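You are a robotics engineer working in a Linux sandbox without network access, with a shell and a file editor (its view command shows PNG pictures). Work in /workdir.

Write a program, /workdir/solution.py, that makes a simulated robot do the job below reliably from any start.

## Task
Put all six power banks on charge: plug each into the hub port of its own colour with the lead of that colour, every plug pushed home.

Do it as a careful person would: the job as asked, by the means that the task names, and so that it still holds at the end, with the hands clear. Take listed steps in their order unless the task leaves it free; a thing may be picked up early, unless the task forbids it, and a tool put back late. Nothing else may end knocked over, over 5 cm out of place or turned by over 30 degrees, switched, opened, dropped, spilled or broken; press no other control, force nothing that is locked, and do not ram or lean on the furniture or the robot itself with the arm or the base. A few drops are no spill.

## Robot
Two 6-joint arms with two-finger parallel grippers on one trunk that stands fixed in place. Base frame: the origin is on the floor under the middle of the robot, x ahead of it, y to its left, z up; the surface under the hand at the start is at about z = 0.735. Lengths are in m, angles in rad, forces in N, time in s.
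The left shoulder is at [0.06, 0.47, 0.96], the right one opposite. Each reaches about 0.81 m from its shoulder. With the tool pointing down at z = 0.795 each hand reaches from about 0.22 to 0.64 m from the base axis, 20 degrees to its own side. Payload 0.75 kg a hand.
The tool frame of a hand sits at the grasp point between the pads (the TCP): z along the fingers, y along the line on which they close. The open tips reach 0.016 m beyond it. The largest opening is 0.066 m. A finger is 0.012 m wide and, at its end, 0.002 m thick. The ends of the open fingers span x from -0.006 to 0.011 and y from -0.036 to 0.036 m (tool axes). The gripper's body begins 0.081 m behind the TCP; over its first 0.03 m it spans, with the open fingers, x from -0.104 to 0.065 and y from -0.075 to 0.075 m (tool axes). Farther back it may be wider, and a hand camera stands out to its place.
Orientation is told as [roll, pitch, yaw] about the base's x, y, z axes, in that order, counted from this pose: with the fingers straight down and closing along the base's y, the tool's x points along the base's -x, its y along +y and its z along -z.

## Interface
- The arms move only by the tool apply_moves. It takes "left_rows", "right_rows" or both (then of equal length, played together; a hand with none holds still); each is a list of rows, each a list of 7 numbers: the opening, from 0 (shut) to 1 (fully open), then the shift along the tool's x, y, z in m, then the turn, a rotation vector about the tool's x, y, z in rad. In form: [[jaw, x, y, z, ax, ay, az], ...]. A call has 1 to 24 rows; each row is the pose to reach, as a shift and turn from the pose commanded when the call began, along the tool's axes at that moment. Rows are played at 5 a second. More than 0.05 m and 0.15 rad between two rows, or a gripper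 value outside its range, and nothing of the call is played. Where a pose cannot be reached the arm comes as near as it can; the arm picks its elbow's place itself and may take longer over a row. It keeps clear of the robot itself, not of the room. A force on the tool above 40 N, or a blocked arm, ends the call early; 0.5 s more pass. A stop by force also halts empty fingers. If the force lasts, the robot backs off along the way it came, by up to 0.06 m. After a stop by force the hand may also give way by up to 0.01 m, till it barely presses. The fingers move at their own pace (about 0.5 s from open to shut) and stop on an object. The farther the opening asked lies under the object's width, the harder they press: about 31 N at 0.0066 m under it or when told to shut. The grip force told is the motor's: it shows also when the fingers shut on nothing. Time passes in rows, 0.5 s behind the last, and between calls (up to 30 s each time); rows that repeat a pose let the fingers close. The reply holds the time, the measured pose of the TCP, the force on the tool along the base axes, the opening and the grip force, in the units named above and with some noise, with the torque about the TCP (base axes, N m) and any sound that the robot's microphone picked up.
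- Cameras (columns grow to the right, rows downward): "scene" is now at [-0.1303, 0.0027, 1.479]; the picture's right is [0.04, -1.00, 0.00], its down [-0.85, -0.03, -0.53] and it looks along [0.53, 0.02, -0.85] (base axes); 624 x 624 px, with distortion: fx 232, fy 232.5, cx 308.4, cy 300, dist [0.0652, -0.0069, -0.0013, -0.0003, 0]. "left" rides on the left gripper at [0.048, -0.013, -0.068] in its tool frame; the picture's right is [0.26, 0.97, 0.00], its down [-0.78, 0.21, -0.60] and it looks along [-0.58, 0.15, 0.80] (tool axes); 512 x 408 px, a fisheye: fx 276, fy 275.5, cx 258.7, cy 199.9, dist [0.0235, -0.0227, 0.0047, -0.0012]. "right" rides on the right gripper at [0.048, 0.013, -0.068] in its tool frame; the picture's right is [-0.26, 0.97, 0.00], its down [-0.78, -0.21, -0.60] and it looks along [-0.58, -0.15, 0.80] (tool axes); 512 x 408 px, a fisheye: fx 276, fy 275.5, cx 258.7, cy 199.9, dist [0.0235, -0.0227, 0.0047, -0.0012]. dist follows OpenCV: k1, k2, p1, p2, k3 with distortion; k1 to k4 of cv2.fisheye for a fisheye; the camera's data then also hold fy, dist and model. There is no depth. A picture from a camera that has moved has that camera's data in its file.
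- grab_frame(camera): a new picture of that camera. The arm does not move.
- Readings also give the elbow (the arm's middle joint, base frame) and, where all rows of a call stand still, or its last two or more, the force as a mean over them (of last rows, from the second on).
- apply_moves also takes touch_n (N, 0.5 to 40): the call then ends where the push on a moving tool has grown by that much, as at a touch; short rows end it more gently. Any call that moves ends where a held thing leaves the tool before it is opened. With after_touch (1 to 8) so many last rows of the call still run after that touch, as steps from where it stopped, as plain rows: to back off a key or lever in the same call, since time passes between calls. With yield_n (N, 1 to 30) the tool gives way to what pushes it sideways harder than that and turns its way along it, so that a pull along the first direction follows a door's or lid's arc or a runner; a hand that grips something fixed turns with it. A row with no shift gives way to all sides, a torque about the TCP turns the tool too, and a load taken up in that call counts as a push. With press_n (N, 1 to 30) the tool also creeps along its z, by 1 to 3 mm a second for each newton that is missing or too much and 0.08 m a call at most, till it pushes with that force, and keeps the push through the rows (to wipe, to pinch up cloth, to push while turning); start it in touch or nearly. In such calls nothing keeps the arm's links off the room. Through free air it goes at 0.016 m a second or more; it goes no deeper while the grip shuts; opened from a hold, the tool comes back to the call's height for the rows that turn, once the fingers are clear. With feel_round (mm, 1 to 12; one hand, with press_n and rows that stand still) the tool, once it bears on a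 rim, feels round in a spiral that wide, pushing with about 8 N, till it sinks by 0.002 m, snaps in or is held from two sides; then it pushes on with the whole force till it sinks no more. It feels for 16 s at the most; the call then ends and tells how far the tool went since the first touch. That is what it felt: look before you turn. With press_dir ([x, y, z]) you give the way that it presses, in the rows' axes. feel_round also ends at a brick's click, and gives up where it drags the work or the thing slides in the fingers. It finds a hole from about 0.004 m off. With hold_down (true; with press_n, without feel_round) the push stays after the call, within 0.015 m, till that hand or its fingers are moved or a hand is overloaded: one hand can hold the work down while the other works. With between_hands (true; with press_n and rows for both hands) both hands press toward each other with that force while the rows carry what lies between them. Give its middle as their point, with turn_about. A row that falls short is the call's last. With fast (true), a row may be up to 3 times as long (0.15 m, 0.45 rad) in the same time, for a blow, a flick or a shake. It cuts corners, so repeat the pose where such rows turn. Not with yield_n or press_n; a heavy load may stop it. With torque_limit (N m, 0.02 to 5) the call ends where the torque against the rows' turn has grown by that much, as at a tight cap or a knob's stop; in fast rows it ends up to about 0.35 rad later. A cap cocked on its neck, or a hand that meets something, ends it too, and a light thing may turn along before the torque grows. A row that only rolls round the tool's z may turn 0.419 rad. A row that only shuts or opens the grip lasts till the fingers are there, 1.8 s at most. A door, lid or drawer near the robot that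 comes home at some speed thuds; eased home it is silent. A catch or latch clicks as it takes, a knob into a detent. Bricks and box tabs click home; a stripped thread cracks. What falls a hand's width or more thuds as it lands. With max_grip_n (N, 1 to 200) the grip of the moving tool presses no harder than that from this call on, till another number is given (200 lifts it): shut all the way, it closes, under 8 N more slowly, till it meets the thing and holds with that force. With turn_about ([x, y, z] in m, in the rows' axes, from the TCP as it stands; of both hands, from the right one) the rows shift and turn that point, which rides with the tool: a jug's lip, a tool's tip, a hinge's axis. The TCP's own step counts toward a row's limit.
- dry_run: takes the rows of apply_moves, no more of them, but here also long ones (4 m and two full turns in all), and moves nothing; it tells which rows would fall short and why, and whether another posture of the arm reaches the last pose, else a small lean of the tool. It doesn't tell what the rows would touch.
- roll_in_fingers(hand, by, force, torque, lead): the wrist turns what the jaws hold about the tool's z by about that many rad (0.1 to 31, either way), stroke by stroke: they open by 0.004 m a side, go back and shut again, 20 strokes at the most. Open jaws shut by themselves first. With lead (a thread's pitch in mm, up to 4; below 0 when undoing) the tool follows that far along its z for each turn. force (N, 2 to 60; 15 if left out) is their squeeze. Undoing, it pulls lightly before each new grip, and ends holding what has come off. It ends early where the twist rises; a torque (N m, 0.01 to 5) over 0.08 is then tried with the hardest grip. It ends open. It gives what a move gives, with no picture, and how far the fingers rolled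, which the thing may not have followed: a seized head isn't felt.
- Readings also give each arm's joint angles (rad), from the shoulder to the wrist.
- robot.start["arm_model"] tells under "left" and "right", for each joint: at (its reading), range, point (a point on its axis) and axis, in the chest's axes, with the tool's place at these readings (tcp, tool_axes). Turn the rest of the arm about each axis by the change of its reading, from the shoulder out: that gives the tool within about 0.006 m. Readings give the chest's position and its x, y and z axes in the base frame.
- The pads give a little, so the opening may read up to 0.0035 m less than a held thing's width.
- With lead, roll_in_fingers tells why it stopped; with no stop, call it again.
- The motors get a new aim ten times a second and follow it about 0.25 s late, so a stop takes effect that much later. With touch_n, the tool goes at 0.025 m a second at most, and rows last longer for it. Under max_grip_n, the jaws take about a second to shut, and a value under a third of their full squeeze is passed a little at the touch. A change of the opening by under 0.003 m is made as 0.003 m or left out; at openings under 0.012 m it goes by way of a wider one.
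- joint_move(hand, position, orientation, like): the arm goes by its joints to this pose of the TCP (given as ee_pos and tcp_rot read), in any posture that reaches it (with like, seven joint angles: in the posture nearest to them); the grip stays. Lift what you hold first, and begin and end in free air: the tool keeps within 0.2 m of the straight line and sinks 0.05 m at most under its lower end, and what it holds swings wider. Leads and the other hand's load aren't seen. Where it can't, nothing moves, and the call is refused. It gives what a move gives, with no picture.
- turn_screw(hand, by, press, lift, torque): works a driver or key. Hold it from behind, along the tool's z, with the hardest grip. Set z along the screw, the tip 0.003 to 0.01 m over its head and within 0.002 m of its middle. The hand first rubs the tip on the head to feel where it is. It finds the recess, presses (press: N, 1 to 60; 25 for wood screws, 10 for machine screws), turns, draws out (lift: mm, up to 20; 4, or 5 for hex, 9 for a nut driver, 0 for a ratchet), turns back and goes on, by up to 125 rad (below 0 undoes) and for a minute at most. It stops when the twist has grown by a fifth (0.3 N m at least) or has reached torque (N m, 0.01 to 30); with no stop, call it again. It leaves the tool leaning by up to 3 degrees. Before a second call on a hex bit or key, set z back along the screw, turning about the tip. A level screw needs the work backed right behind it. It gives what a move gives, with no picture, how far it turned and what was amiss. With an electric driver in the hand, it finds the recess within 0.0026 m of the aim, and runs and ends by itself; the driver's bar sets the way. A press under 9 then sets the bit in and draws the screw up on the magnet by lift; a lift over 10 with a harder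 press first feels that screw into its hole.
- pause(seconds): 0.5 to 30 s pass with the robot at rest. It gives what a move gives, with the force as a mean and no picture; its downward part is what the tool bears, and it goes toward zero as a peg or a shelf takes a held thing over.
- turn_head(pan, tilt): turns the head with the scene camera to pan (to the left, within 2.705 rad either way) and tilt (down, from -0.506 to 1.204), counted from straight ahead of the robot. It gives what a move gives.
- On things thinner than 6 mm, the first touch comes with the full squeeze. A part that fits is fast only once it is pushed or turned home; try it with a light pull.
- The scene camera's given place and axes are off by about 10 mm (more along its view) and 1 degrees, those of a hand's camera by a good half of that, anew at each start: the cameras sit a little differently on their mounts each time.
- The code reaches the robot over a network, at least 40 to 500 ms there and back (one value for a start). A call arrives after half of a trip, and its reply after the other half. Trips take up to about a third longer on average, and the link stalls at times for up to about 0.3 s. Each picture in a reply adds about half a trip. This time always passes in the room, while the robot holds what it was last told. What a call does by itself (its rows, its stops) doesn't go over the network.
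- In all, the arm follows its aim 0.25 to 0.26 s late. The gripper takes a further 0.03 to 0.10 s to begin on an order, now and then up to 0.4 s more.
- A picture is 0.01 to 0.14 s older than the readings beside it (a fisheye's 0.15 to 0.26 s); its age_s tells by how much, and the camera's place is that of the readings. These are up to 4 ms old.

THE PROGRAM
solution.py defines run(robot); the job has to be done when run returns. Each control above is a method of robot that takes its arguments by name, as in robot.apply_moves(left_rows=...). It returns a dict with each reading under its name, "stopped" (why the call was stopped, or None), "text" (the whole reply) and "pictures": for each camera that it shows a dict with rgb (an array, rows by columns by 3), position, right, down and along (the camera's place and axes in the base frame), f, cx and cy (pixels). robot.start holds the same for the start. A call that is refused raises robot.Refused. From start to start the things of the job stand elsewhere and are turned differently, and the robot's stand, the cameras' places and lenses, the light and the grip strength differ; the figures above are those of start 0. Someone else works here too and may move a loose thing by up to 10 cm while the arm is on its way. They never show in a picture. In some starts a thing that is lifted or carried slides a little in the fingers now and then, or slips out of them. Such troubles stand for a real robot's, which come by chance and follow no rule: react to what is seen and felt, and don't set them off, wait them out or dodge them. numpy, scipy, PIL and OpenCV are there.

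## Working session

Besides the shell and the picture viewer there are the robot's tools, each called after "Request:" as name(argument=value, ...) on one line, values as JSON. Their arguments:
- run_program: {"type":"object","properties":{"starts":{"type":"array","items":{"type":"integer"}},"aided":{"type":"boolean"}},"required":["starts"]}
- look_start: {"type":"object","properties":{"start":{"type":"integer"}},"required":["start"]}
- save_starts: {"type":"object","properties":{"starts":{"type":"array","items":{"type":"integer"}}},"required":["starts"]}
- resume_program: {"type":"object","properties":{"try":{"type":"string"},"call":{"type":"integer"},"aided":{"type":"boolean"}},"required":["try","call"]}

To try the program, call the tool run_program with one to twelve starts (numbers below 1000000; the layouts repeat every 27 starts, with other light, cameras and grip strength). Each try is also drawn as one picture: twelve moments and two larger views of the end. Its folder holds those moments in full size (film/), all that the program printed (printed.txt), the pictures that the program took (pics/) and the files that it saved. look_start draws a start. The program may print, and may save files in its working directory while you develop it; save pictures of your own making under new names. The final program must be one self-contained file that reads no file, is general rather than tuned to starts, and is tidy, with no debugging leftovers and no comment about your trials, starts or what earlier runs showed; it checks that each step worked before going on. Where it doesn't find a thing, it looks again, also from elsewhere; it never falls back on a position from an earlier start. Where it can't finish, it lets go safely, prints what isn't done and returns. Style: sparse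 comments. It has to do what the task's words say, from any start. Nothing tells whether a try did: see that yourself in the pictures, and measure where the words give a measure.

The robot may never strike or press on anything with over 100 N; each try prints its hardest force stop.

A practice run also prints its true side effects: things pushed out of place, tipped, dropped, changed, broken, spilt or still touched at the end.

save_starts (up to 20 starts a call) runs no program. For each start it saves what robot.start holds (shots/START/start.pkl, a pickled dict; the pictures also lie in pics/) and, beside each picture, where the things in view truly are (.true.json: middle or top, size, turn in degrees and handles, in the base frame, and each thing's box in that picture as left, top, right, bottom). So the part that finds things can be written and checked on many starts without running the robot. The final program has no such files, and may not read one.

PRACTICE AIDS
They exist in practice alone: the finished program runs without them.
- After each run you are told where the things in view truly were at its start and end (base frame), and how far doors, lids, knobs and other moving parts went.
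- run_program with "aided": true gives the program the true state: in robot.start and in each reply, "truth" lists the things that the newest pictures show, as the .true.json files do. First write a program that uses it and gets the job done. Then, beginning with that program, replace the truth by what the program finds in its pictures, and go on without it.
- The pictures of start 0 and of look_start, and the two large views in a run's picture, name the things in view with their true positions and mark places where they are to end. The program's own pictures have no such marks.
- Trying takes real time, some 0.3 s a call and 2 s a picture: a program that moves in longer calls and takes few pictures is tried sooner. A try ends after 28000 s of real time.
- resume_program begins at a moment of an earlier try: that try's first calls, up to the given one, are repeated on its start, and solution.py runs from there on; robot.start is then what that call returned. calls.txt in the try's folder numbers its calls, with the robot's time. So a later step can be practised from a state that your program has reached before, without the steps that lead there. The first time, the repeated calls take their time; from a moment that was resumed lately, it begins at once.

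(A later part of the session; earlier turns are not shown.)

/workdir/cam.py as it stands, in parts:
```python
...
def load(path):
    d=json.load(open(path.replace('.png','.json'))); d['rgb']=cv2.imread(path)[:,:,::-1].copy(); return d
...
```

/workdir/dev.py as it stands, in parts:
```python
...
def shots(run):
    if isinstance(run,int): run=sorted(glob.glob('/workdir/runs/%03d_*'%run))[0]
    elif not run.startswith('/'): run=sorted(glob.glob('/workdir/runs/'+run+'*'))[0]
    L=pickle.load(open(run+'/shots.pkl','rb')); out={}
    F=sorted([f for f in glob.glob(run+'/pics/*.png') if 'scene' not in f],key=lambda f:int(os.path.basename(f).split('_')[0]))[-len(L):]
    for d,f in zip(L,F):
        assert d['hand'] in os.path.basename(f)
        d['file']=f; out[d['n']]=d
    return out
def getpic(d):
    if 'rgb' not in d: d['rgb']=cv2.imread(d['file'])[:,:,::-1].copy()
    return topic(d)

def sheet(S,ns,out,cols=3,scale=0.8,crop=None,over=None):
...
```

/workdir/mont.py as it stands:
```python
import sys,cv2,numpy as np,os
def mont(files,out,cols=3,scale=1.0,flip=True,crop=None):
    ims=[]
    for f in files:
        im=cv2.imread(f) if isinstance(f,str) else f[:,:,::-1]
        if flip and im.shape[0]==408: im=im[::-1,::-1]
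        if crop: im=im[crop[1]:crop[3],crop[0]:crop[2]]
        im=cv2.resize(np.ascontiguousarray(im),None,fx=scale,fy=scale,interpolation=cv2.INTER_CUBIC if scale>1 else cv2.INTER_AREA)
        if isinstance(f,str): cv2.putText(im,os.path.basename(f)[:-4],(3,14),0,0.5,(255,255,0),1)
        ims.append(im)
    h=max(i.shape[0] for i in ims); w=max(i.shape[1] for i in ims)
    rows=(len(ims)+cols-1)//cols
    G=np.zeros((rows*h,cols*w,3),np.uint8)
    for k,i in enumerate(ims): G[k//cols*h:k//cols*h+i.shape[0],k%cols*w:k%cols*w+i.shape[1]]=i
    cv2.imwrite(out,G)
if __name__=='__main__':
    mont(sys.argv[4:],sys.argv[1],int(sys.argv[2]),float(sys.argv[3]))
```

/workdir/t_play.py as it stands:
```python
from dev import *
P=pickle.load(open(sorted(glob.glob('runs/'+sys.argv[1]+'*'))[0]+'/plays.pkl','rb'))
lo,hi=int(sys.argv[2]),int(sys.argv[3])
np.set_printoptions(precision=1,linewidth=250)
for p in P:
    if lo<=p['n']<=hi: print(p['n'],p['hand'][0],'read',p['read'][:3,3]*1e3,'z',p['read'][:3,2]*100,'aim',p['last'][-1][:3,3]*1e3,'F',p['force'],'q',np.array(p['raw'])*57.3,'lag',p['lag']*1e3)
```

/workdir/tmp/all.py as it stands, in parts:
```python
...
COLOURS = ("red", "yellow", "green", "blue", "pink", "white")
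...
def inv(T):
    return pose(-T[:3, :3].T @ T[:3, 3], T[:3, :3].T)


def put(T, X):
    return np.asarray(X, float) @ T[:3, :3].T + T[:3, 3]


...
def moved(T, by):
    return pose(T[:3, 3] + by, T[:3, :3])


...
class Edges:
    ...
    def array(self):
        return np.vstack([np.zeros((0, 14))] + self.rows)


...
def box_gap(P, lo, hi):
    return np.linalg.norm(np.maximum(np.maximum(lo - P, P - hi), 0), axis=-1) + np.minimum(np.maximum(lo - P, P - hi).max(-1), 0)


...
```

View /workdir/tmp/a.png

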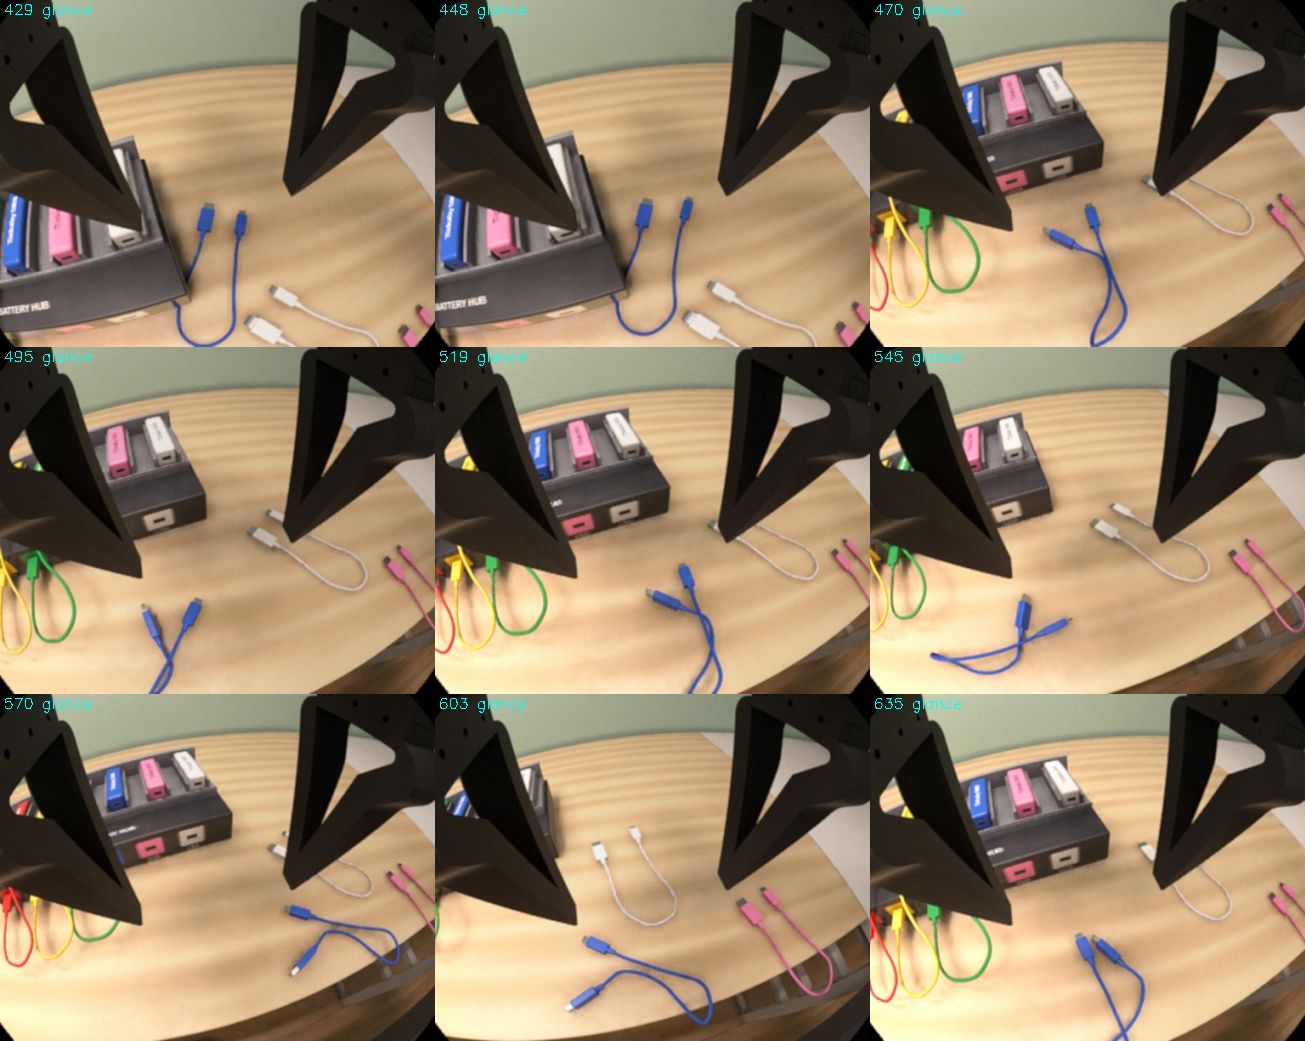

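```bash
cd /workdir; python3 - <<'E'
from dev import *
S=shots('035_start19')
print(' '.join('%d%s'%(s['n'],s['tag'][:2]) for s in S.values() if 800<s['n']))
sheet(S,[450,662,690,716,747,773,793,1033,1035],'tmp/a.png',3,0.85)
E
python3 t_play.py 035_start19 448 470 | cut -c1-150; grep -n "ferry cost" runs/035_start19/printed.txt | cut -c1-150
```

```text
802op 810gl 812mi 814ne 819op 828gl 830ho 855gl 857mi 859ne 863op 866en 869br 872do 874al 876al 891se 895gl 897mi 899ne 903op 906en 909br 912do 914al 916al 931se 934gl 936mi 938ne 943op 946en 949br 952do 954al 956al 958al 972se 977gl 979mi 981ne 986op 989en 992br 995do 997al 999al 1001al 1003al 1005al 1007al 1009al 1011al 1024se 1027gl 1029gl 1031gl 1033gl 1035mi 1037ne 1042op 1046en 1048do 1050al 1052al 1054al 1056al 1070se 1072gl 1074gl 1076gl 1078gl 1080gl 1082gl 1084gl 1086gl 1089gl 1092gl 1094co 1096co 1098co 1100co 1102se 1104gl 1106gl 1108gl 1110gl 1112gl 1114gl 1116gl 1118gl 1121gl 1124gl 1126co 1128co 1130co 1132co 1134se 1136gl 1138gl 1140gl 1142gl 1144gl 1146gl 1148gl 1151gl 1154gl 1156co 1158co 1160co 1162co 1164se 1166gl 1168gl 1170gl 1172gl 1174gl 1176gl 1178gl 1180gl 1183gl 1186gl 1188co 1190co 1192co 1194co 1196ho 1216tu
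449 r read [ 431.5 -230.6  778.1] z [ 19.6  -1.  -98.1] aim [ 428.9 -233.7  773.4] F [-1.  -1.6  3. ] q [ 36.   30.1   0.  105.8 -12.1  35.9 -39. ] la
451 r read [ 440.4 -240.6  769.1] z [ 19.3  -1.  -98.1] aim [ 442.  -241.7  766.3] F [-5.9 -4.1  3.4] q [ 34.1  31.6   0.  105.3 -11.8  34.7 -40.6] la
452 r read [ 438.3 -239.8  766.4] z [ 19.1  -1.  -98.2] aim [ 434.9 -242.9  762.2] F [-0.6 -0.6  2.2] q [ 34.3  31.8   0.  105.6 -11.8  34.4 -40.8] la
453 r read [ 436.9 -239.4  757.6] z [ 18.7  -1.2 -98.2] aim [ 434.1 -242.6  752.5] F [ 1.6 -0.1  3.3] q [ 34.5  33.    0.  105.6 -12.1  33.4 -40.3] la
454 r read [ 436.6 -239.4  756. ] z [ 18.7  -1.2 -98.2] aim [ 434.1 -242.6  751. ] F [0.9 0.  3.9] q [ 34.5  33.2   0.  105.6 -12.2  33.2 -40.2] lag [
455 r read [ 435.7 -239.8  753.2] z [ 18.4  -1.3 -98.3] aim [ 434.1 -242.6  749.5] F [-1.6 -1.4  3.9] q [ 34.5  33.6   0.  105.6 -12.3  33.  -40.1] la
456 r read [ 435.7 -239.8  752.9] z [ 18.3  -1.4 -98.3] aim [ 434.1 -242.6  748. ] F [-2.3 -2.5  8.3] q [ 34.5  33.7   0.  105.6 -12.3  33.  -40.1] la
457 r read [ 435.4 -239.7  751.8] z [ 18.3  -1.4 -98.3] aim [ 434.1 -242.6  748. ] F [-2.3 -1.7  6. ] q [ 34.5  33.8   0.  105.6 -12.3  32.9 -40.1] la
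458 r read [ 435.5 -239.7  751.7] z [ 18.3  -1.4 -98.3] aim [ 434.1 -242.6  746.5] F [-6.1 -3.2 10.4] q [ 34.5  33.8   0.  105.6 -12.3  32.9 -40.1] la
459 r read [ 435.  -239.2  750.9] z [ 18.2  -1.3 -98.3] aim [ 434.1 -242.6  746.5] F [-6.3 -3.8  9.6] q [ 34.6  33.9   0.  105.6 -12.3  32.8 -40.1] la
460 r read [ 437.  -238.2  750.9] z [ 19.4  -1.1 -98.1] aim [ 434.1 -242.6  746.5] F [-0.7 -0.2  5.4] q [ 34.7  34.    0.  105.7 -13.   32.1 -39.5] la
461 r read [ 436.8 -237.   758.6] z [ 19.1  -0.2 -98.1] aim [ 438.9 -238.6  765.5] F [ 6.7  5.1 -7.6] q [ 34.6  32.9   0.  105.7 -11.9  33.  -40.4] la
462 r read [ 435.6 -241.4  850.8] z [ 17.9  -0.7 -98.4] aim [ 440.1 -235.8  868.8] F [  5.    1.7 -13.6] q [ 34.1  21.2   0.  103.6  -8.4  47.2 -44.7]
463 r read [ 425.6 -162.  1009.8] z [ -4.3   1.5 -99.9] aim [ 427.2 -160.9 1009.7] F [-9.7 -7.8 -4.3] q [ 39.2  25.4   0.   63.8   2.2  92.1 -55.7] la
465 r read [ 276.7 -177.5  763.2] z [ -4.6   1.3 -99.9] aim [ 274.1 -180.9  759. ] F [1.3 1.5 3. ] q [ 52.   26.4   0.  116.5   4.1  38.2 -46.3] lag [
466 r read [ 275.6 -179.2  761.3] z [ -5.3   0.5 -99.9] aim [ 274.1 -180.9  759. ] F [-1.2 -1.9  2.6] q [ 52.   26.7   0.  116.5   4.1  38.5 -46.3] la
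467 r read [ 279.7 -174.2  802.4] z [ -3.7   2.5 -99.9] aim [ 282.1 -171.1  808.5] F [ 0.9 -0.8 -7.2] q [ 52.   20.8   0.  115.7   3.6  43.8 -45.8] la
468 r read [ 280.4 -173.4  882.1] z [ -2.9   3.3 -99.9] aim [ 282.6 -170.6  888. ] F [ 1.5  0.1 -4.8] q [ 52.1  10.9   0.  111.7   2.9  57.  -44.6] la
469 r read [ 342.6 -168.7  901.6] z [ -5.4   1.1 -99.9] aim [ 343.8 -168.6  900.6] F [-7.1 -6.9 -0.6] q [45.6 17.5  0.  97.5  2.9 66.7 46.9] lag [ 1. 
52:  ferry cost 1.06 left 0 8 [-50.  79.   0.] [ 0.  0. -0.] lean 0.00
123:  ferry cost 1.90 left 1 9 [-65.   8.   0.] [  0.    0.  -17.2] lean 0.00
131:  ferry cost 1.65 left 0 8 [-65.   8.   0.] [  0.    0.  -17.2] lean 0.00
190:  ferry cost 1.33 left 0 8 [-50. -33.   0.] [ 0.  0. -0.] lean 0.00
264:  ferry cost 0.57 right 0 9 [ -50. -104.    0.] [ 0.  0. -0.] lean -0.25
323:  ferry cost 0.98 right 1 9 [ -50. -104.    0.] [ 0.  0. -0.] lean 0.00
435:  ferry cost 1.28 right 0 9 [  10. -276.    0.] [ 0.  0. -0.] lean 0.00
470:  ferry cost 0.47 right 1 9 [ -50. -104.    0.] [ 0.  0. -0.] lean 0.00
491:  ferry cost 0.16 right 0 9 [ -50. -104.    0.] [ 0.  0. -0.] lean 0.00
510:  ferry cost 1.09 right 0 9 [ -20. -276.    0.] [ 0.  0. -0.] lean 0.00
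519:  ferry cost 0.13 right 0 9 [ -50. -104.    0.] [ 0.  0. -0.] lean 0.00
545:  ferry cost 1.09 right 0 9 [ -20. -276.    0.] [ 0.  0. -0.] lean 0.00
564:  ferry cost 0.13 right 0 9 [ -50. -104.    0.] [ 0.  0. -0.] lean 0.00
615:  ferry cost 1.24 right 0 9 [ -50. -145.    0.] [ 0.  0. -0.] lean 0.00
```

View /workdir/tmp/a.png

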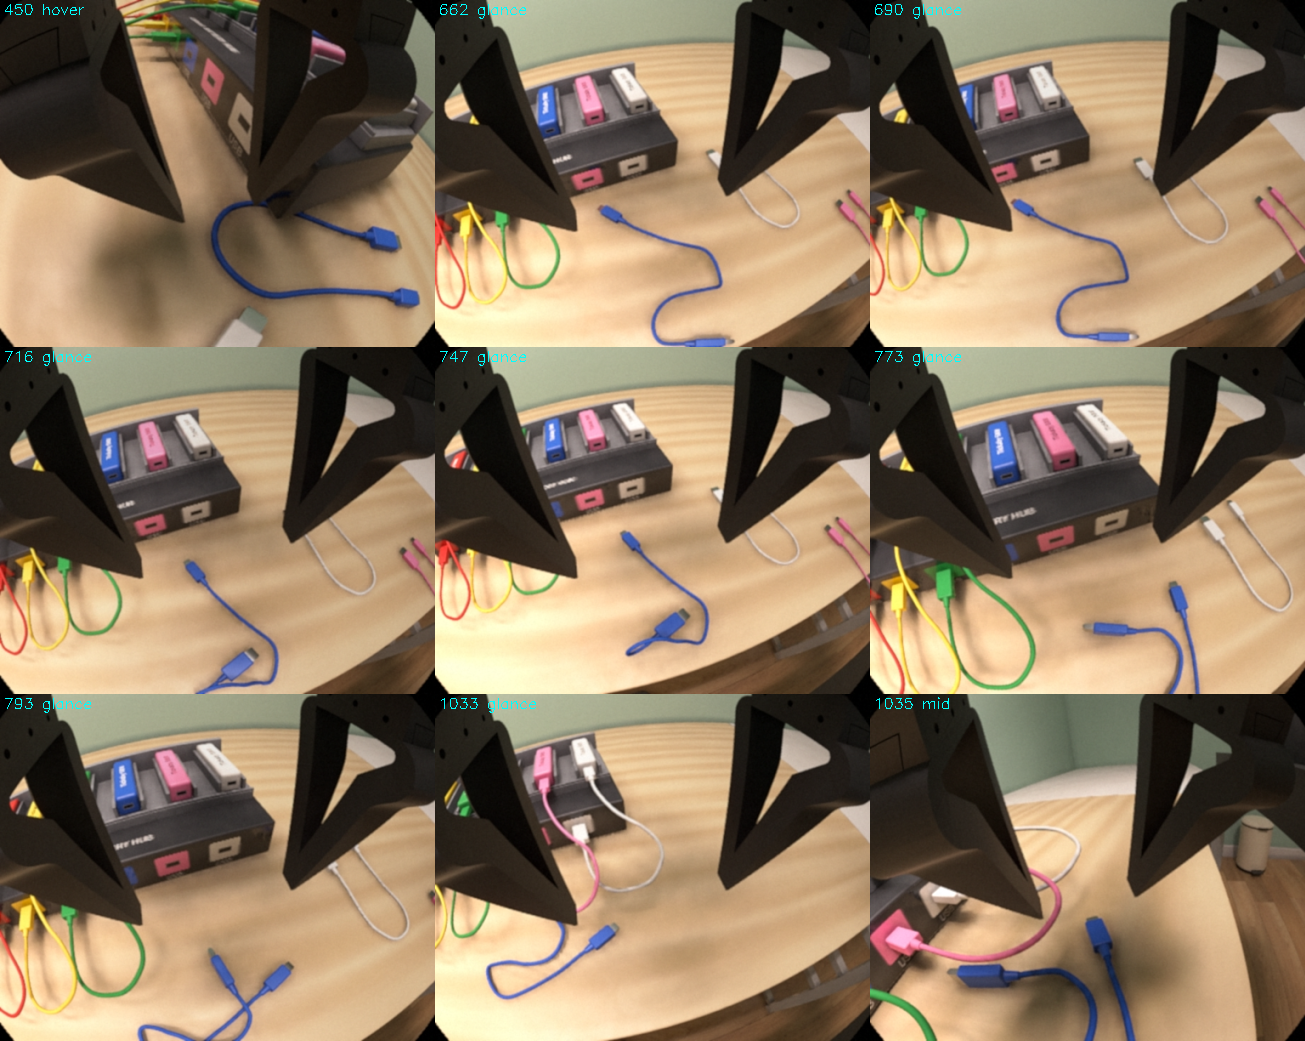

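```bash
cd /workdir; python3 - <<'E'
from dev import *
S=shots('035_start19')
ims=[]
for n,c in ((450,(220,170,420,330)),(431,None),(433,None),(429,(130,220,330,380))):
    d=S[n]; p=getpic(d); im=d['rgb'][::-1,::-1].astype(np.float32)
    im=(255*(im/255)**0.6).astype(np.uint8)
    if c: im=im[c[1]:c[3],c[0]:c[2]]
    ims.append(cv2.resize(im,(600,480),interpolation=cv2.INTER_CUBIC))
mont(ims,'tmp/a.png',2,1.0,flip=False)
for d in sorted(glob.glob('runs/035*')):
    P=pickle.load(open(d+'/plays.pkl','rb')); out=[]
    for k,p in enumerate(P[2:],2):
        dz=p['last'][-1][2,3]-P[k-1]['last'][-1][2,3]
        if 0.09<dz<0.115 and P[k-1]['read'][2,3]<0.765 and P[k-2]['read'][2,3]<0.76: out.append('%d:%.0f'%(p['n'],p['force'][2]))
    print(d[5:],*out)
E
```

```text
035_start10 95:-7 119:-7 184:-5 340:-7 396:-5 439:-6 537:-16 559:-7
035_start13 64:-7 191:-7 302:-8 404:-8 498:-7
035_start19 73:-6 135:-6 226:-8 345:-6 404:-5 462:-14 511:-6 595:-6 626:-7 653:-7 682:-7 708:-7 739:-7 765:-7 846:-6
035_start23 61:-8 89:-7 153:-6 369:-8 477:-8 610:-6 755:-7
035_start26 62:-7 180:-7 290:-6 346:-6 387:-7 527:-7
035_start29 66:-7 86:-7 147:-6 284:-8 407:-7 498:-7 610:-7
035_start7 66:-7 90:-8 152:-5 198:-7 265:-6 396:-7 529:-7 647:-8
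035_start8 64:-6 126:-6 177:-7 241:-6 289:-8 384:-7 485:-7
```

View /workdir/tmp/a.png

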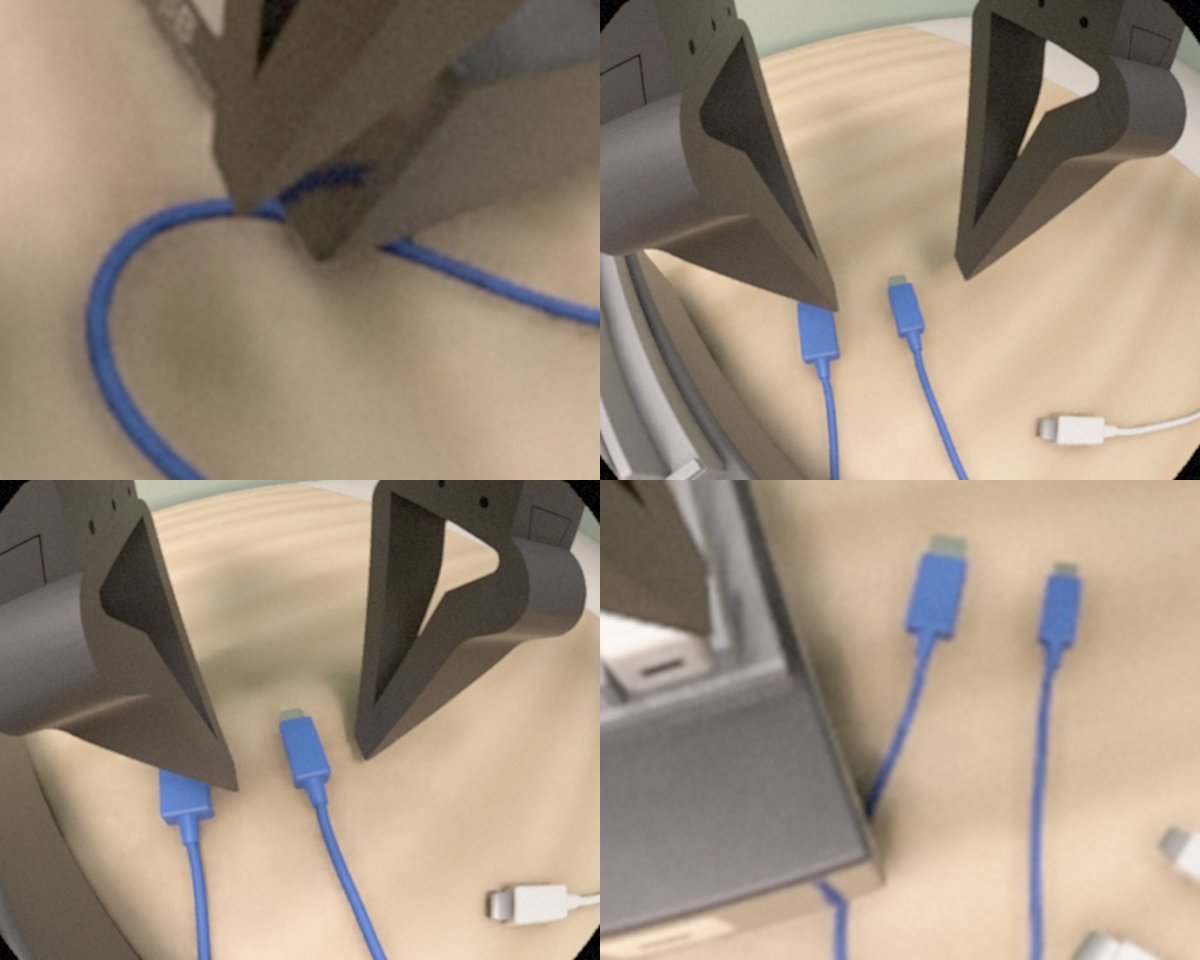

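```bash
cd /workdir; ls shots | tr '\n' ' '; ls shots/19 shots/19/pics; python3 - <<'E'
import json,glob
for s in (19,10,8):
    seen={}
    for f in glob.glob('shots/%d/pics/*.true.json'%s):
        d=json.load(open(f)); d=d if isinstance(d,list) else d.get('things',d)
        for t in d: seen[t['name']]=t
    print(s,[ (k,{a:b for a,b in v.items() if a not in('name','box')}) for k,v in seen.items() if 'hub' in k or 'blue' in k and s==19 or 'white' in k])
E
cat t_ferry.py | head -40
```

```text
0 1 10 11 12 13 14 15 16 17 18 19 2 20 21 22 23 24 25 26 27 28 29 3 30 31 32 33 34 35 36 37 38 39 4 5 6 7 8 9 shots/19:
pics
start.pkl

shots/19/pics:
000_left.json
000_left.png
000_left.true.json
000_right.json
000_right.png
000_right.true.json
000_scene.json
000_scene.png
000_scene.true.json
19 [('short blue lead', {'centre': [0.48, -0.244, 0.737], 'corners': [[0.433, -0.244, 0.737], [0.529, -0.291, 0.739], [0.544, -0.254, 0.739], [0.442, -0.209, 0.737]], 'top_z': 0.739}), ('wide blue plug', {'centre': [0.563, -0.264, 0.739], 'size': [0.016, 0.008, 0.045], 'yaw': -117.0, 'tilt': 90, 'foot_top_z': [0.735, 0.743]}), ('narrow blue plug', {'centre': [0.546, -0.3, 0.739], 'size': [0.012, 0.008, 0.038], 'yaw': -117.0, 'tilt': 90, 'foot_top_z': [0.735, 0.743]}), ('short white lead', {'centre': [0.373, -0.35, 0.737], 'corners': [[0.327, -0.365, 0.737], [0.348, -0.394, 0.737], [0.437, -0.326, 0.739], [0.41, -0.297, 0.739]], 'top_z': 0.739})]
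10 [('short white lead', {'centre': [0.465, -0.176, 0.737], 'corners': [[0.414, -0.169, 0.737], [0.511, -0.226, 0.739], [0.528, -0.19, 0.739], [0.433, -0.139, 0.737]], 'top_z': 0.739})]
8 [('short white lead', {'centre': [0.388, -0.208, 0.737], 'corners': [[0.341, -0.194, 0.737], [0.342, -0.23, 0.737], [0.454, -0.225, 0.739], [0.449, -0.186, 0.739]], 'top_z': 0.739})]
from dev import *
import time
info=pickle.load(open('tmp/lay.pkl','rb'))
class R: pass
HP=[]
for t in np.arange(-26,27)*0.005:
    a=min(abs(t)/0.025,np.pi/2); HP.append((0.025*(1-np.cos(a))+abs(t)-0.025*a,-np.sign(t)*0.025*np.sin(a),0.002))
HP=np.array(HP)
for s in [int(a) for a in sys.argv[1:]] or range(27):
    S,names=info[s]; S=moved(S,(0.02,0,0)); S={2:flat(0.352,-0.1406,TABLE,0.02),4:flat(0.358,0.005,TABLE,-0.06),14:flat(0.382,-0.12,TABLE,-0.24)}.get(s,S)
    r=R(); r.start=pickle.load(open('shots/%d/start.pkl'%s,'rb')); arms=[Arm(r,'left'),Arm(r,'right')]
    scene=Picture(r.start['pictures']['scene']); xs=np.arange(0.15, S[0, 3] - 0.08, 0.003)
    light = np.median(scene.from_above(scene.rgb.mean(-1), xs, S[1, 3] + np.linspace(-0.25, 0.25, 50), TABLE)[0], 1)
    dark = np.flatnonzero(light < 0.72 * light[-5:].mean()); edge=(xs[dark[-1]] if len(dark) else xs[0])+0.02; edge=0.2 if s in (2,4,14) else edge
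    out='%2d'%s; 
    for c in range(6):
        P=[names.get(name((c,kd))) for kd in (0,1)]; L=names.get('short %s lead'%COLOURS[c])
        if all(P):
            a=(P[0]['yaw']+90)*DEG; ce=np.mean([t['centre'] for t in P],0); F=flat(ce[0],ce[1],TABLE,a)@pose(-0.14*EX)
        elif L: F=flat(L['centre'][0]-0.07,L['centre'][1],TABLE,0)
        else: continue
        plugs={(k,kd) for k in range(c) for kd in (0,1)}
        taken=np.vstack([np.full((1,3),9.)]+[put(S,lattice((-0.13,PORT_Y[k]-0.06,0),(0,PORT_Y[k]+0.01,0),0.015)) for k in range(c)])
        room=Room(S,plugs,edge); t0=time.time()
        import io,contextlib
        with contextlib.redirect_stdout(io.StringIO()) as o: p=plan_ferry(arms,put(F,HP),np.zeros(len(HP)),*places(arms,c,room,taken),room)
        if p is None: out+=' | %s NONE      '%COLOURS[c][0]; continue
        X=inv(S)@p[3]; out+=' | %s%s %s i%d%s %4.0f %4.0f %3.0f'%(COLOURS[c][0],p[0].hand[0],o.getvalue().split()[2],p[1]-26,"H"*(9-len(p[2])),*(X[:2,3]-berth(c))*1e3,heading(X)/DEG)
    print(out,'%.1f'%(time.time()-t0),flush=True)
```

```bash
cd /workdir; python3 - <<'E'
from dev import *
info=pickle.load(open('tmp/lay.pkl','rb'))
true={}
for d in sorted(glob.glob('runs/0[123]*')):
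    if os.path.exists(d+'/shots.pkl'):
        L=[s for s in pickle.load(open(d+'/shots.pkl','rb')) if s['tag'] in ('edge','glance') and s.get('S') is not None]
        if L: true[int(d.split('start')[1].split('_')[0])%27]=L[0]['S']
for s in range(27):
    S,names=info[s]; S0=moved(S,(0.02,0,0)); S=true.get(s,S0); out=[]
    for c in COLOURS:
        L=names.get('short %s lead'%c)
        if not L or 'corners' not in L: out.append(c[0]+'?'); continue
        C=np.array(L['corners']); P=np.vstack([np.linspace(a,b,30) for a,b in zip(C,np.roll(C,1,0))])
        g=box_gap(put(inv(S),P)*(1,1,0),(0,-0.185,-1),(0.16,0.185,1)).min()
        if g<0.03: out.append('%s %.0f'%(c,g*1e3))
    print(s,'*' if s in true else ' ',(S-S0)[:2,3].round(3),out)
E
```

```text
0 * [-0.011 -0.014] []
1 * [ 0.006 -0.007] []
2 * [-0.005 -0.011] []
3 * [-0.009 -0.014] []
4 * [-0.026 -0.022] []
5 * [-0.021  0.016] []
6 * [0.011 0.01 ] []
7 * [-0.033 -0.011] []
8 * [ 0.001 -0.021] []
9 * [-0.055 -0.001] []
10 * [-0.035 -0.013] ['white -3']
11 * [-0.005 -0.009] []
12 * [-0.023  0.002] ['red 27']
13 * [-0.021 -0.   ] []
14 * [-0.011 -0.03 ] []
15 * [-0.003 -0.001] []
16 * [-0.001 -0.007] []
17 * [-0.029 -0.002] ['white 21']
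18 * [-0.004 -0.011] []
19 * [-0.023  0.004] ['blue -6']
20 * [-0.04   0.002] ['red 22']
21   [0. 0.] []
22   [0. 0.] []
23 * [-0.03   0.011] []
24 * [-0.02  0.  ] []
25 * [ 0.01  -0.011] []
26 * [ 0.003 -0.013] []
```

```bash
cd /workdir; cat res.py; cat src/c_ucord.py; cat src/c_tplug.py
```

```text
# python3 res.py RUN CALL [colours to work on]: builds solution.py for resuming that try at that call
import sys,pickle,subprocess,re
from dev import shots
run,call=sys.argv[1],int(sys.argv[2]); S=shots(run)
n=min(k for k in S if k>call); d=S[n]
st=pickle.load(open('shots/%d/start.pkl'%(int(re.search(r'start(\d+)',run)[1])%27),'rb'))
keep={k:st[k] for k in ('arm_model','chest position','chest axes')}
only=[int(c) for c in sys.argv[3]] if len(sys.argv)>3 else list(range(6))
open('tmp/xres.py','w').write('''
_init=Job.__init__
def init(self,robot):
    robot.start=dict(robot.start)
    print('resume keys',[k for k in ('arm_model','chest position') if k in robot.start])
    for k,v in %r.items(): robot.start.setdefault(k,v)
    _init(self,robot); self.home=%r; self.offered=%r
    for k in self.home: self.pushes[k]=2
    for c in range(6):
        if c not in %r: self.tries[c]=25; LIMIT[0]+=25
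    LIMIT[0]-=len(self.home)+6
    for a in self.arms: self.rise(a)
Job.__init__=init
'''%(keep,d['home'],d['offered'],only))
subprocess.run('python3 build.py xlib.py tmp/xres.py',shell=True); print(d['home'],d['offered'])


# ---------------------------------------------------------------- the cords

CORD = 0.26
CORD_Z = TABLE + 0.002
LINK = 0.005


def boot_end(X, kind):
    return put(X, -(BODY[kind][0] + BOOT[0]) * EX)


def follow_cord(pics, colour, starts, ways, length, edge):
    """The line of a cord, one point a link, from one of the starts on as far as the pictures agree on it; from one picture it is level."""
    rng, gains, solid = np.random.default_rng(1), [], len(pics) > 1
    for pic in pics:
        own = cv2.GaussianBlur(pic.maps[colour], (0, 0), 1.2 + solid)
        broad = cv2.erode(pic.maps[colour], np.ones((15, 15)))
        covered = cv2.dilate(np.delete(pic.maps, colour, 0).max(0), np.ones((3, 3)))
        gains.append(np.maximum(np.minimum(own / 0.8, 1) - 0.5 * cv2.dilate(broad, np.ones((15, 15))), 0.3 * covered))
    ways = np.resize(ways, (480, 3))
    paths, score = (np.resize(starts, (480, 3)) + rng.normal(size=(480, 3)) * (0.003, 0.003, 0.002 * solid))[:, None], np.zeros(480)
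    best = (0.0, paths[0])
    for _ in range(int(length / LINK)):
        parent = np.arange(6000) % len(paths)
        bend = rng.normal(size=(len(parent), 3)) * (0.17, 0.17, 0.1 * solid)
        way = ways[parent] + bend
        way /= np.linalg.norm(way, axis=1, keepdims=True)
        tip = paths[parent, -1] + LINK * way
        tip[:, 2] = np.where(tip[:, 0] > edge - 0.005, np.maximum(tip[:, 2], CORD_Z), tip[:, 2])
        shown = np.array([np.where(pic.sees(uv), pic.lookup(gain, uv), np.nan) for pic, gain in zip(pics, gains) for uv in [pic.pixels(tip)]])
        count, votes = np.isfinite(shown).sum(0), np.sqrt(shown)
        spared = 0.8 * (count > 2)
        mean = (np.nansum(votes, 0) - spared * np.nan_to_num(votes, nan=1).min(0)) / np.maximum(count - spared, 1)
        match = mean ** 4 * (1 - way[:, 2] ** 2)
        lifted = 0.1 * ramp(tip[:, 2] - CORD_Z, 0, 0.01) + ramp(tip[:, 2] - TABLE, 0.09, 0.2)
        value = score[parent] + (match - 0.2) * np.minimum(count / (1 + solid), 1) ** 2 - 0.03 - 1.2 * (bend ** 2).sum(1) - lifted
        order = np.argsort(-value)
        keep = order[np.sort(np.unique(np.rint(tip[order] / 0.0015), axis=0, return_index=True)[1])[:500]]
        paths, score = np.concatenate([paths[parent[keep]], tip[keep, None]], 1), value[keep]
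        ways = (paths[:, -1] - paths[:, -2]) / LINK
        if score[0] > best[0]:
            best = (score[0], paths[0])
    return best[1]


def lead_line(pic, colour, plugs, edge):
    """The line of a cord on the table, from one of the plugs (pose, kind) on, and whether it reaches the other."""
    ends, lines = [np.r_[boot_end(*plug)[:2], CORD_Z] for plug in plugs], []
    for k, (X, _) in enumerate(plugs):
        line = follow_cord([pic], colour, [ends[k]], [-X[:3, 0] * (1, 1, 0)], CORD + 0.05, edge)
        gaps = np.linalg.norm(line[48:59] - ends[k - 1], axis=1)
        if len(plugs) == 2 and len(gaps) and gaps.min() < 0.012:
            return line[:49 + gaps.argmin()], True
        lines.append(line[:round(CORD / LINK) + 2])
    return max(lines, key=len), False


def middle(line):
    return max(len(line), round(CORD / LINK)) // 2


def across(line):
    sideways = np.cross(np.gradient(line, axis=0), EZ)
    return sideways / (np.linalg.norm(sideways, axis=1, keepdims=True) + 1e-9)


def lying_on(pic, colour, line, others):
    """The one of the other colours that hides a stretch of the cord, if any."""
    fine = np.concatenate([np.linspace(a, b, 5, endpoint=False) for a, b in zip(line, line[1:])])
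    uv = pic.pixels(fine[:, None] + np.linspace(-0.004, 0.004, 17)[:, None] * across(fine)[:, None])
    shown = pic.lookup(pic.maps, uv).sum(-1) * pic.sees(uv).all(-1)
    usual = np.median(shown[colour])
    hides = {other: ((shown[colour] < 0.45 * usual) & (shown[other] > 0.5 * usual)).sum() for other in others}
    return max((other for other in others if hides[other] > 1), key=hides.get, default=None)


def cord_crowding(pics, line):
    """For each point of a cord, a cost for what else lies where the fingers would go, and for not being seen."""
    beside = line[:, None] + np.r_[-0.014:-0.0055:0.001, 0.006:0.0145:0.001][:, None] * across(line)[:, None]
    busy = np.mean([pic.lookup(pic.maps.max(0), pic.pixels(beside)).mean(1) + 0.1 * ~pic.sees(pic.pixels(line)) for pic in pics], 0)
    return 8 * gaussian_filter1d(busy, 1.5)


# ---------------------------------------------------------------- the plugs
# A plug's frame: in the middle of the face that the blade stands on, x along the blade, z out of a broad side.

WIDE, NARROW = 0, 1
BODY = np.array([(0.028, 0.016, 0.008), (0.024, 0.012, 0.008)])
BLADE = np.array([(0.0088, 0.0124, 0.0044), (0.0064, 0.0084, 0.0025)])
BOOT = [0.008, 0.0032, 0.00225]
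ROUND = 0.0012
PLUG_TINTS = np.r_[TINTS[:WHITE], [[-0.5, 0.1, 1.2]]]


def name(key):
    return f"{('wide', 'narrow')[key[1]]} {COLOURS[key[0]]} plug"


def mate(key):
    return key[0], 1 - key[1]


def port(key):
    colour, kind = key
    return pose((0, PORT_Y[colour], PORT_Z) if kind == WIDE else (BANK_X, BANK_Y[colour], BANK_Z))


def plug_edges(kind, colour, M, lit=False, bare=True):
    eye, E, tint = inv(M)[:3, 3], Edges(), PLUG_TINTS[colour]
    body, blade = BODY[kind], BLADE[kind]
    E.add_box(eye, body * (-1, -0.5, -0.5), body * (0, 0.5, 0.5), ROUND, 0.0015, tint, 1, lit=lit)
    if bare:
        E.add_box(eye, blade * (0, -0.5, -0.5), blade * (1, 0.5, 0.5), 0.0003, 0.0015, (0, 0, 0), 2)
    for side in (1, -1):
        out = side * np.cross(EX, eye) / (norm(eye[1:]) + 1e-9)
        E.add(-(body[0] + 0.001) * EX + BOOT[1] * out, -(body[0] + BOOT[0]) * EX + BOOT[2] * out, 6, out, tint * (not lit), 3)
    E = E.array()
    # Drop points that lie in front of another part of the plug, or behind it.
    ray = E[:, :3] - eye
    line = E[:, None, :3] + (ray / np.linalg.norm(ray, axis=1, keepdims=True))[:, None] * np.linspace(-0.03, 0.03, 61)[:, None]
    x, y, z = line[..., 0], abs(line[..., 1]), abs(line[..., 2])
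    pad = 0.0006
    in_body = ((x < pad) & (x > -body[0] - pad) & (y < body[1] / 2 + pad) & (z < body[2] / 2 + pad)).any(1)
    in_boot = ((x < -body[0]) & (x > -body[0] - 2 * BOOT[0]) & (np.hypot(y, z) < BOOT[1] + pad)).any(1)
    return E[np.where(E[:, 12] == 1, ~in_boot, ~in_body)]


def lying(x, y, yaw, kind, edgewise=False):
    """A plug on the table, flat or on its side, with the middle of its body at x, y."""
    return flat(x, y, TABLE + BODY[kind][2 - edgewise] / 2, yaw) @ twist((BODY[kind][0] / 2, 0, 0, edgewise * np.pi / 2, 0, 0))


def on_side(X):
    return bool(abs(X[2, 1]) > 0.8)


def righted(X):
    """A plug's frame, rolled so that z comes out of the side that lies uppermost."""
    return X @ pose(R=rot(-np.pi / 2 * round(np.arctan2(X[2, 1], X[2, 2]) / np.pi * 2 if on_side(X) else 2 * (X[2, 2] < 0)) * EX))


def girth(X, kind):
    return BODY[kind][1 + on_side(X)]


def plug_probes(kind, colour, M, gap):
    """Points that must show the plug's colour (+1) and points that must not (-1), with weights."""
    E = plug_edges(kind, colour, M)
    rim = E[E[:, 12] != 2]
    core = [(-t * BODY[kind][0], 0, 0) for t in (0.3, 0.5, 0.7)] + [(-BODY[kind][0] - t * BOOT[0], 0, 0) for t in (0.3, 0.6, 0.9, 1.2)]
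    on, off = np.r_[rim[:, :3] - gap * rim[:, 6:9], np.repeat(core, 3, 0)], rim[:, :3] + gap * rim[:, 6:9]
    return np.r_[on, off], np.r_[np.full(len(on), 1 / len(on)), np.full(len(off), -1 / len(off))]


def colour_score(pic, image, P, weights):
    uv = pic.pixels(P)
    shade = cv2.remap(image, uv[..., 0].astype(np.float32), uv[..., 1].astype(np.float32), cv2.INTER_LINEAR)
    return np.where(pic.sees(uv), shade, 0.5 - 0.15 * np.sign(weights)) @ weights


def nudged(pic, key, X):
    """A plug's pose, shifted along the table to where its colour fits it best."""
    P, weights = plug_probes(key[1], key[0], inv(pic.cam) @ X, 0.001)
    grid = np.array([(a, b, 0) for a, b in product(np.linspace(-0.008, 0.008, 17), repeat=2)])
    scores = colour_score(pic, pic.maps[key[0]], put(X, P) + grid[:, None], weights) - 5 * np.linalg.norm(grid, axis=1)
    return moved(X, grid[scores.argmax()])


def thick_spots(pic, colour, centre, radius):
    """Places on the table where the colour lies thicker than a cord."""
    cell = 0.001
    xs, ys = (np.arange(c - radius, c + radius, cell) for c in centre[:2])
    top, seen = pic.from_above(pic.maps[colour], xs, ys, TABLE + 0.005)
    top = top * seen
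    fill = cv2.GaussianBlur(cv2.blur(top, (11, 11)), (0, 0), 3)
    broad = cv2.dilate(cv2.blur(top, (35, 35)), np.ones((25, 25))) > 0.9
    spots = []
    for i, j in sorted(np.argwhere((fill > 0.45) & ~broad & (fill == cv2.dilate(fill, np.ones((15, 15))))), key=lambda p: -fill[p[0], p[1]]):
        spot = np.array([xs[i], ys[j]])
        if all(norm(spot - other) > 0.012 for other in spots):
            spots.append(spot)
    return spots[:5]


def plug_guess(pic, colour, kind, spot):
    """The score and the pose on the table that best explain the colour near a spot."""
    def tried(x, y, yaw, span, edgewise):
        X = lying(x, y, yaw, kind, edgewise)
        P, weights = plug_probes(kind, colour, inv(pic.cam) @ X, 0.0013)
        grid = np.array([(a, b, 0) for a in np.linspace(-span, span, 7) for b in np.linspace(-span, span, 7)])
        scores = colour_score(pic, pic.maps[colour], put(X, P) + grid[:, None], weights) - 0.13 * edgewise
        k = scores.argmax()
        return scores[k], x + grid[k, 0], y + grid[k, 1], yaw, edgewise

    def best(edgewise):
        rough = sorted((tried(*spot, yaw, 0.0048, edgewise) for yaw in np.arange(0, 360, 15) * DEG), reverse=True)
        return max(tried(x, y, yaw + d * DEG, 0.0018, edgewise) for _, x, y, yaw, _ in rough[:3] for d in (-5, 0, 5))

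    level = best(False)
    score, x, y, yaw, edgewise = level if level[0] > 0.85 else max(level, best(True))
    return score, lying(x, y, yaw, kind, edgewise)


def fit_plug(pic, key, X, sigma, starts=(), seated=False):
    """The best fit from each of the starts, and from a little nearer and farther along the line of sight."""
    colour, kind = key
    views = [(pic, pic.cam, lambda M: plug_edges(kind, colour, M, colour == WHITE, not seated))]
    pivot = X if seated else X @ pose(-0.6 * BODY[kind][0] * EX)
    fit = lambda start: Fit(views, X, pivot, np.array(sigma), (5, 3, 2, 1.5), start=start, groups=3, grow=0.25)
    best = max(map(fit, starts or [X]), key=lambda fit: fit.merit)
    ray = best.pose[:3, 3] - pic.cam[:3, 3]
    others = [fit(pose(t * ray) @ best.pose) for t in (-0.04, 0.04)] if best.share < 0.9 else []
    return max([best] + others, key=lambda fit: fit.merit)


def refind_plug(pic, key, X):
    """The fit of a plug on the table near the pose X; its cord may hold it rolled."""
    colour, kind = key
    guesses = [X] + [plug_guess(pic, colour, kind, at)[1] for at in thick_spots(pic, colour, put(X, -0.012 * EX), 0.035)]
    guesses = [lying(*put(G, -BODY[kind][0] / 2 * EX)[:2], heading(G), kind) for G in guesses if abs(wrap(heading(G) - heading(X))) < 0.3]
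    merit = lambda fit: fit.merit
    level = max((fit_plug(pic, key, G, (0.004, 0.004, 0.006, 0.05, 0.07, 0.08), [G @ pose(-t * EX) for t in (0, 0.004, 0.008)]) for G in guesses), key=merit)
    if level.share > 0.85:
        return level
    rolls = [twist((x, 0, 0.003, roll, 0, 0)) for x in (0, -0.004) for roll in (-1.1, -0.7, -0.35, 0.35, 0.7, 1.1, 1.57)]
    rolled = max((fit_plug(pic, key, G, (0.004, 0.004, 0.006, 0.7, 0.12, 0.1), [G @ roll for roll in rolls]) for G in guesses), key=merit)
    return rolled if rolled.merit > level.merit + 6 else level
```

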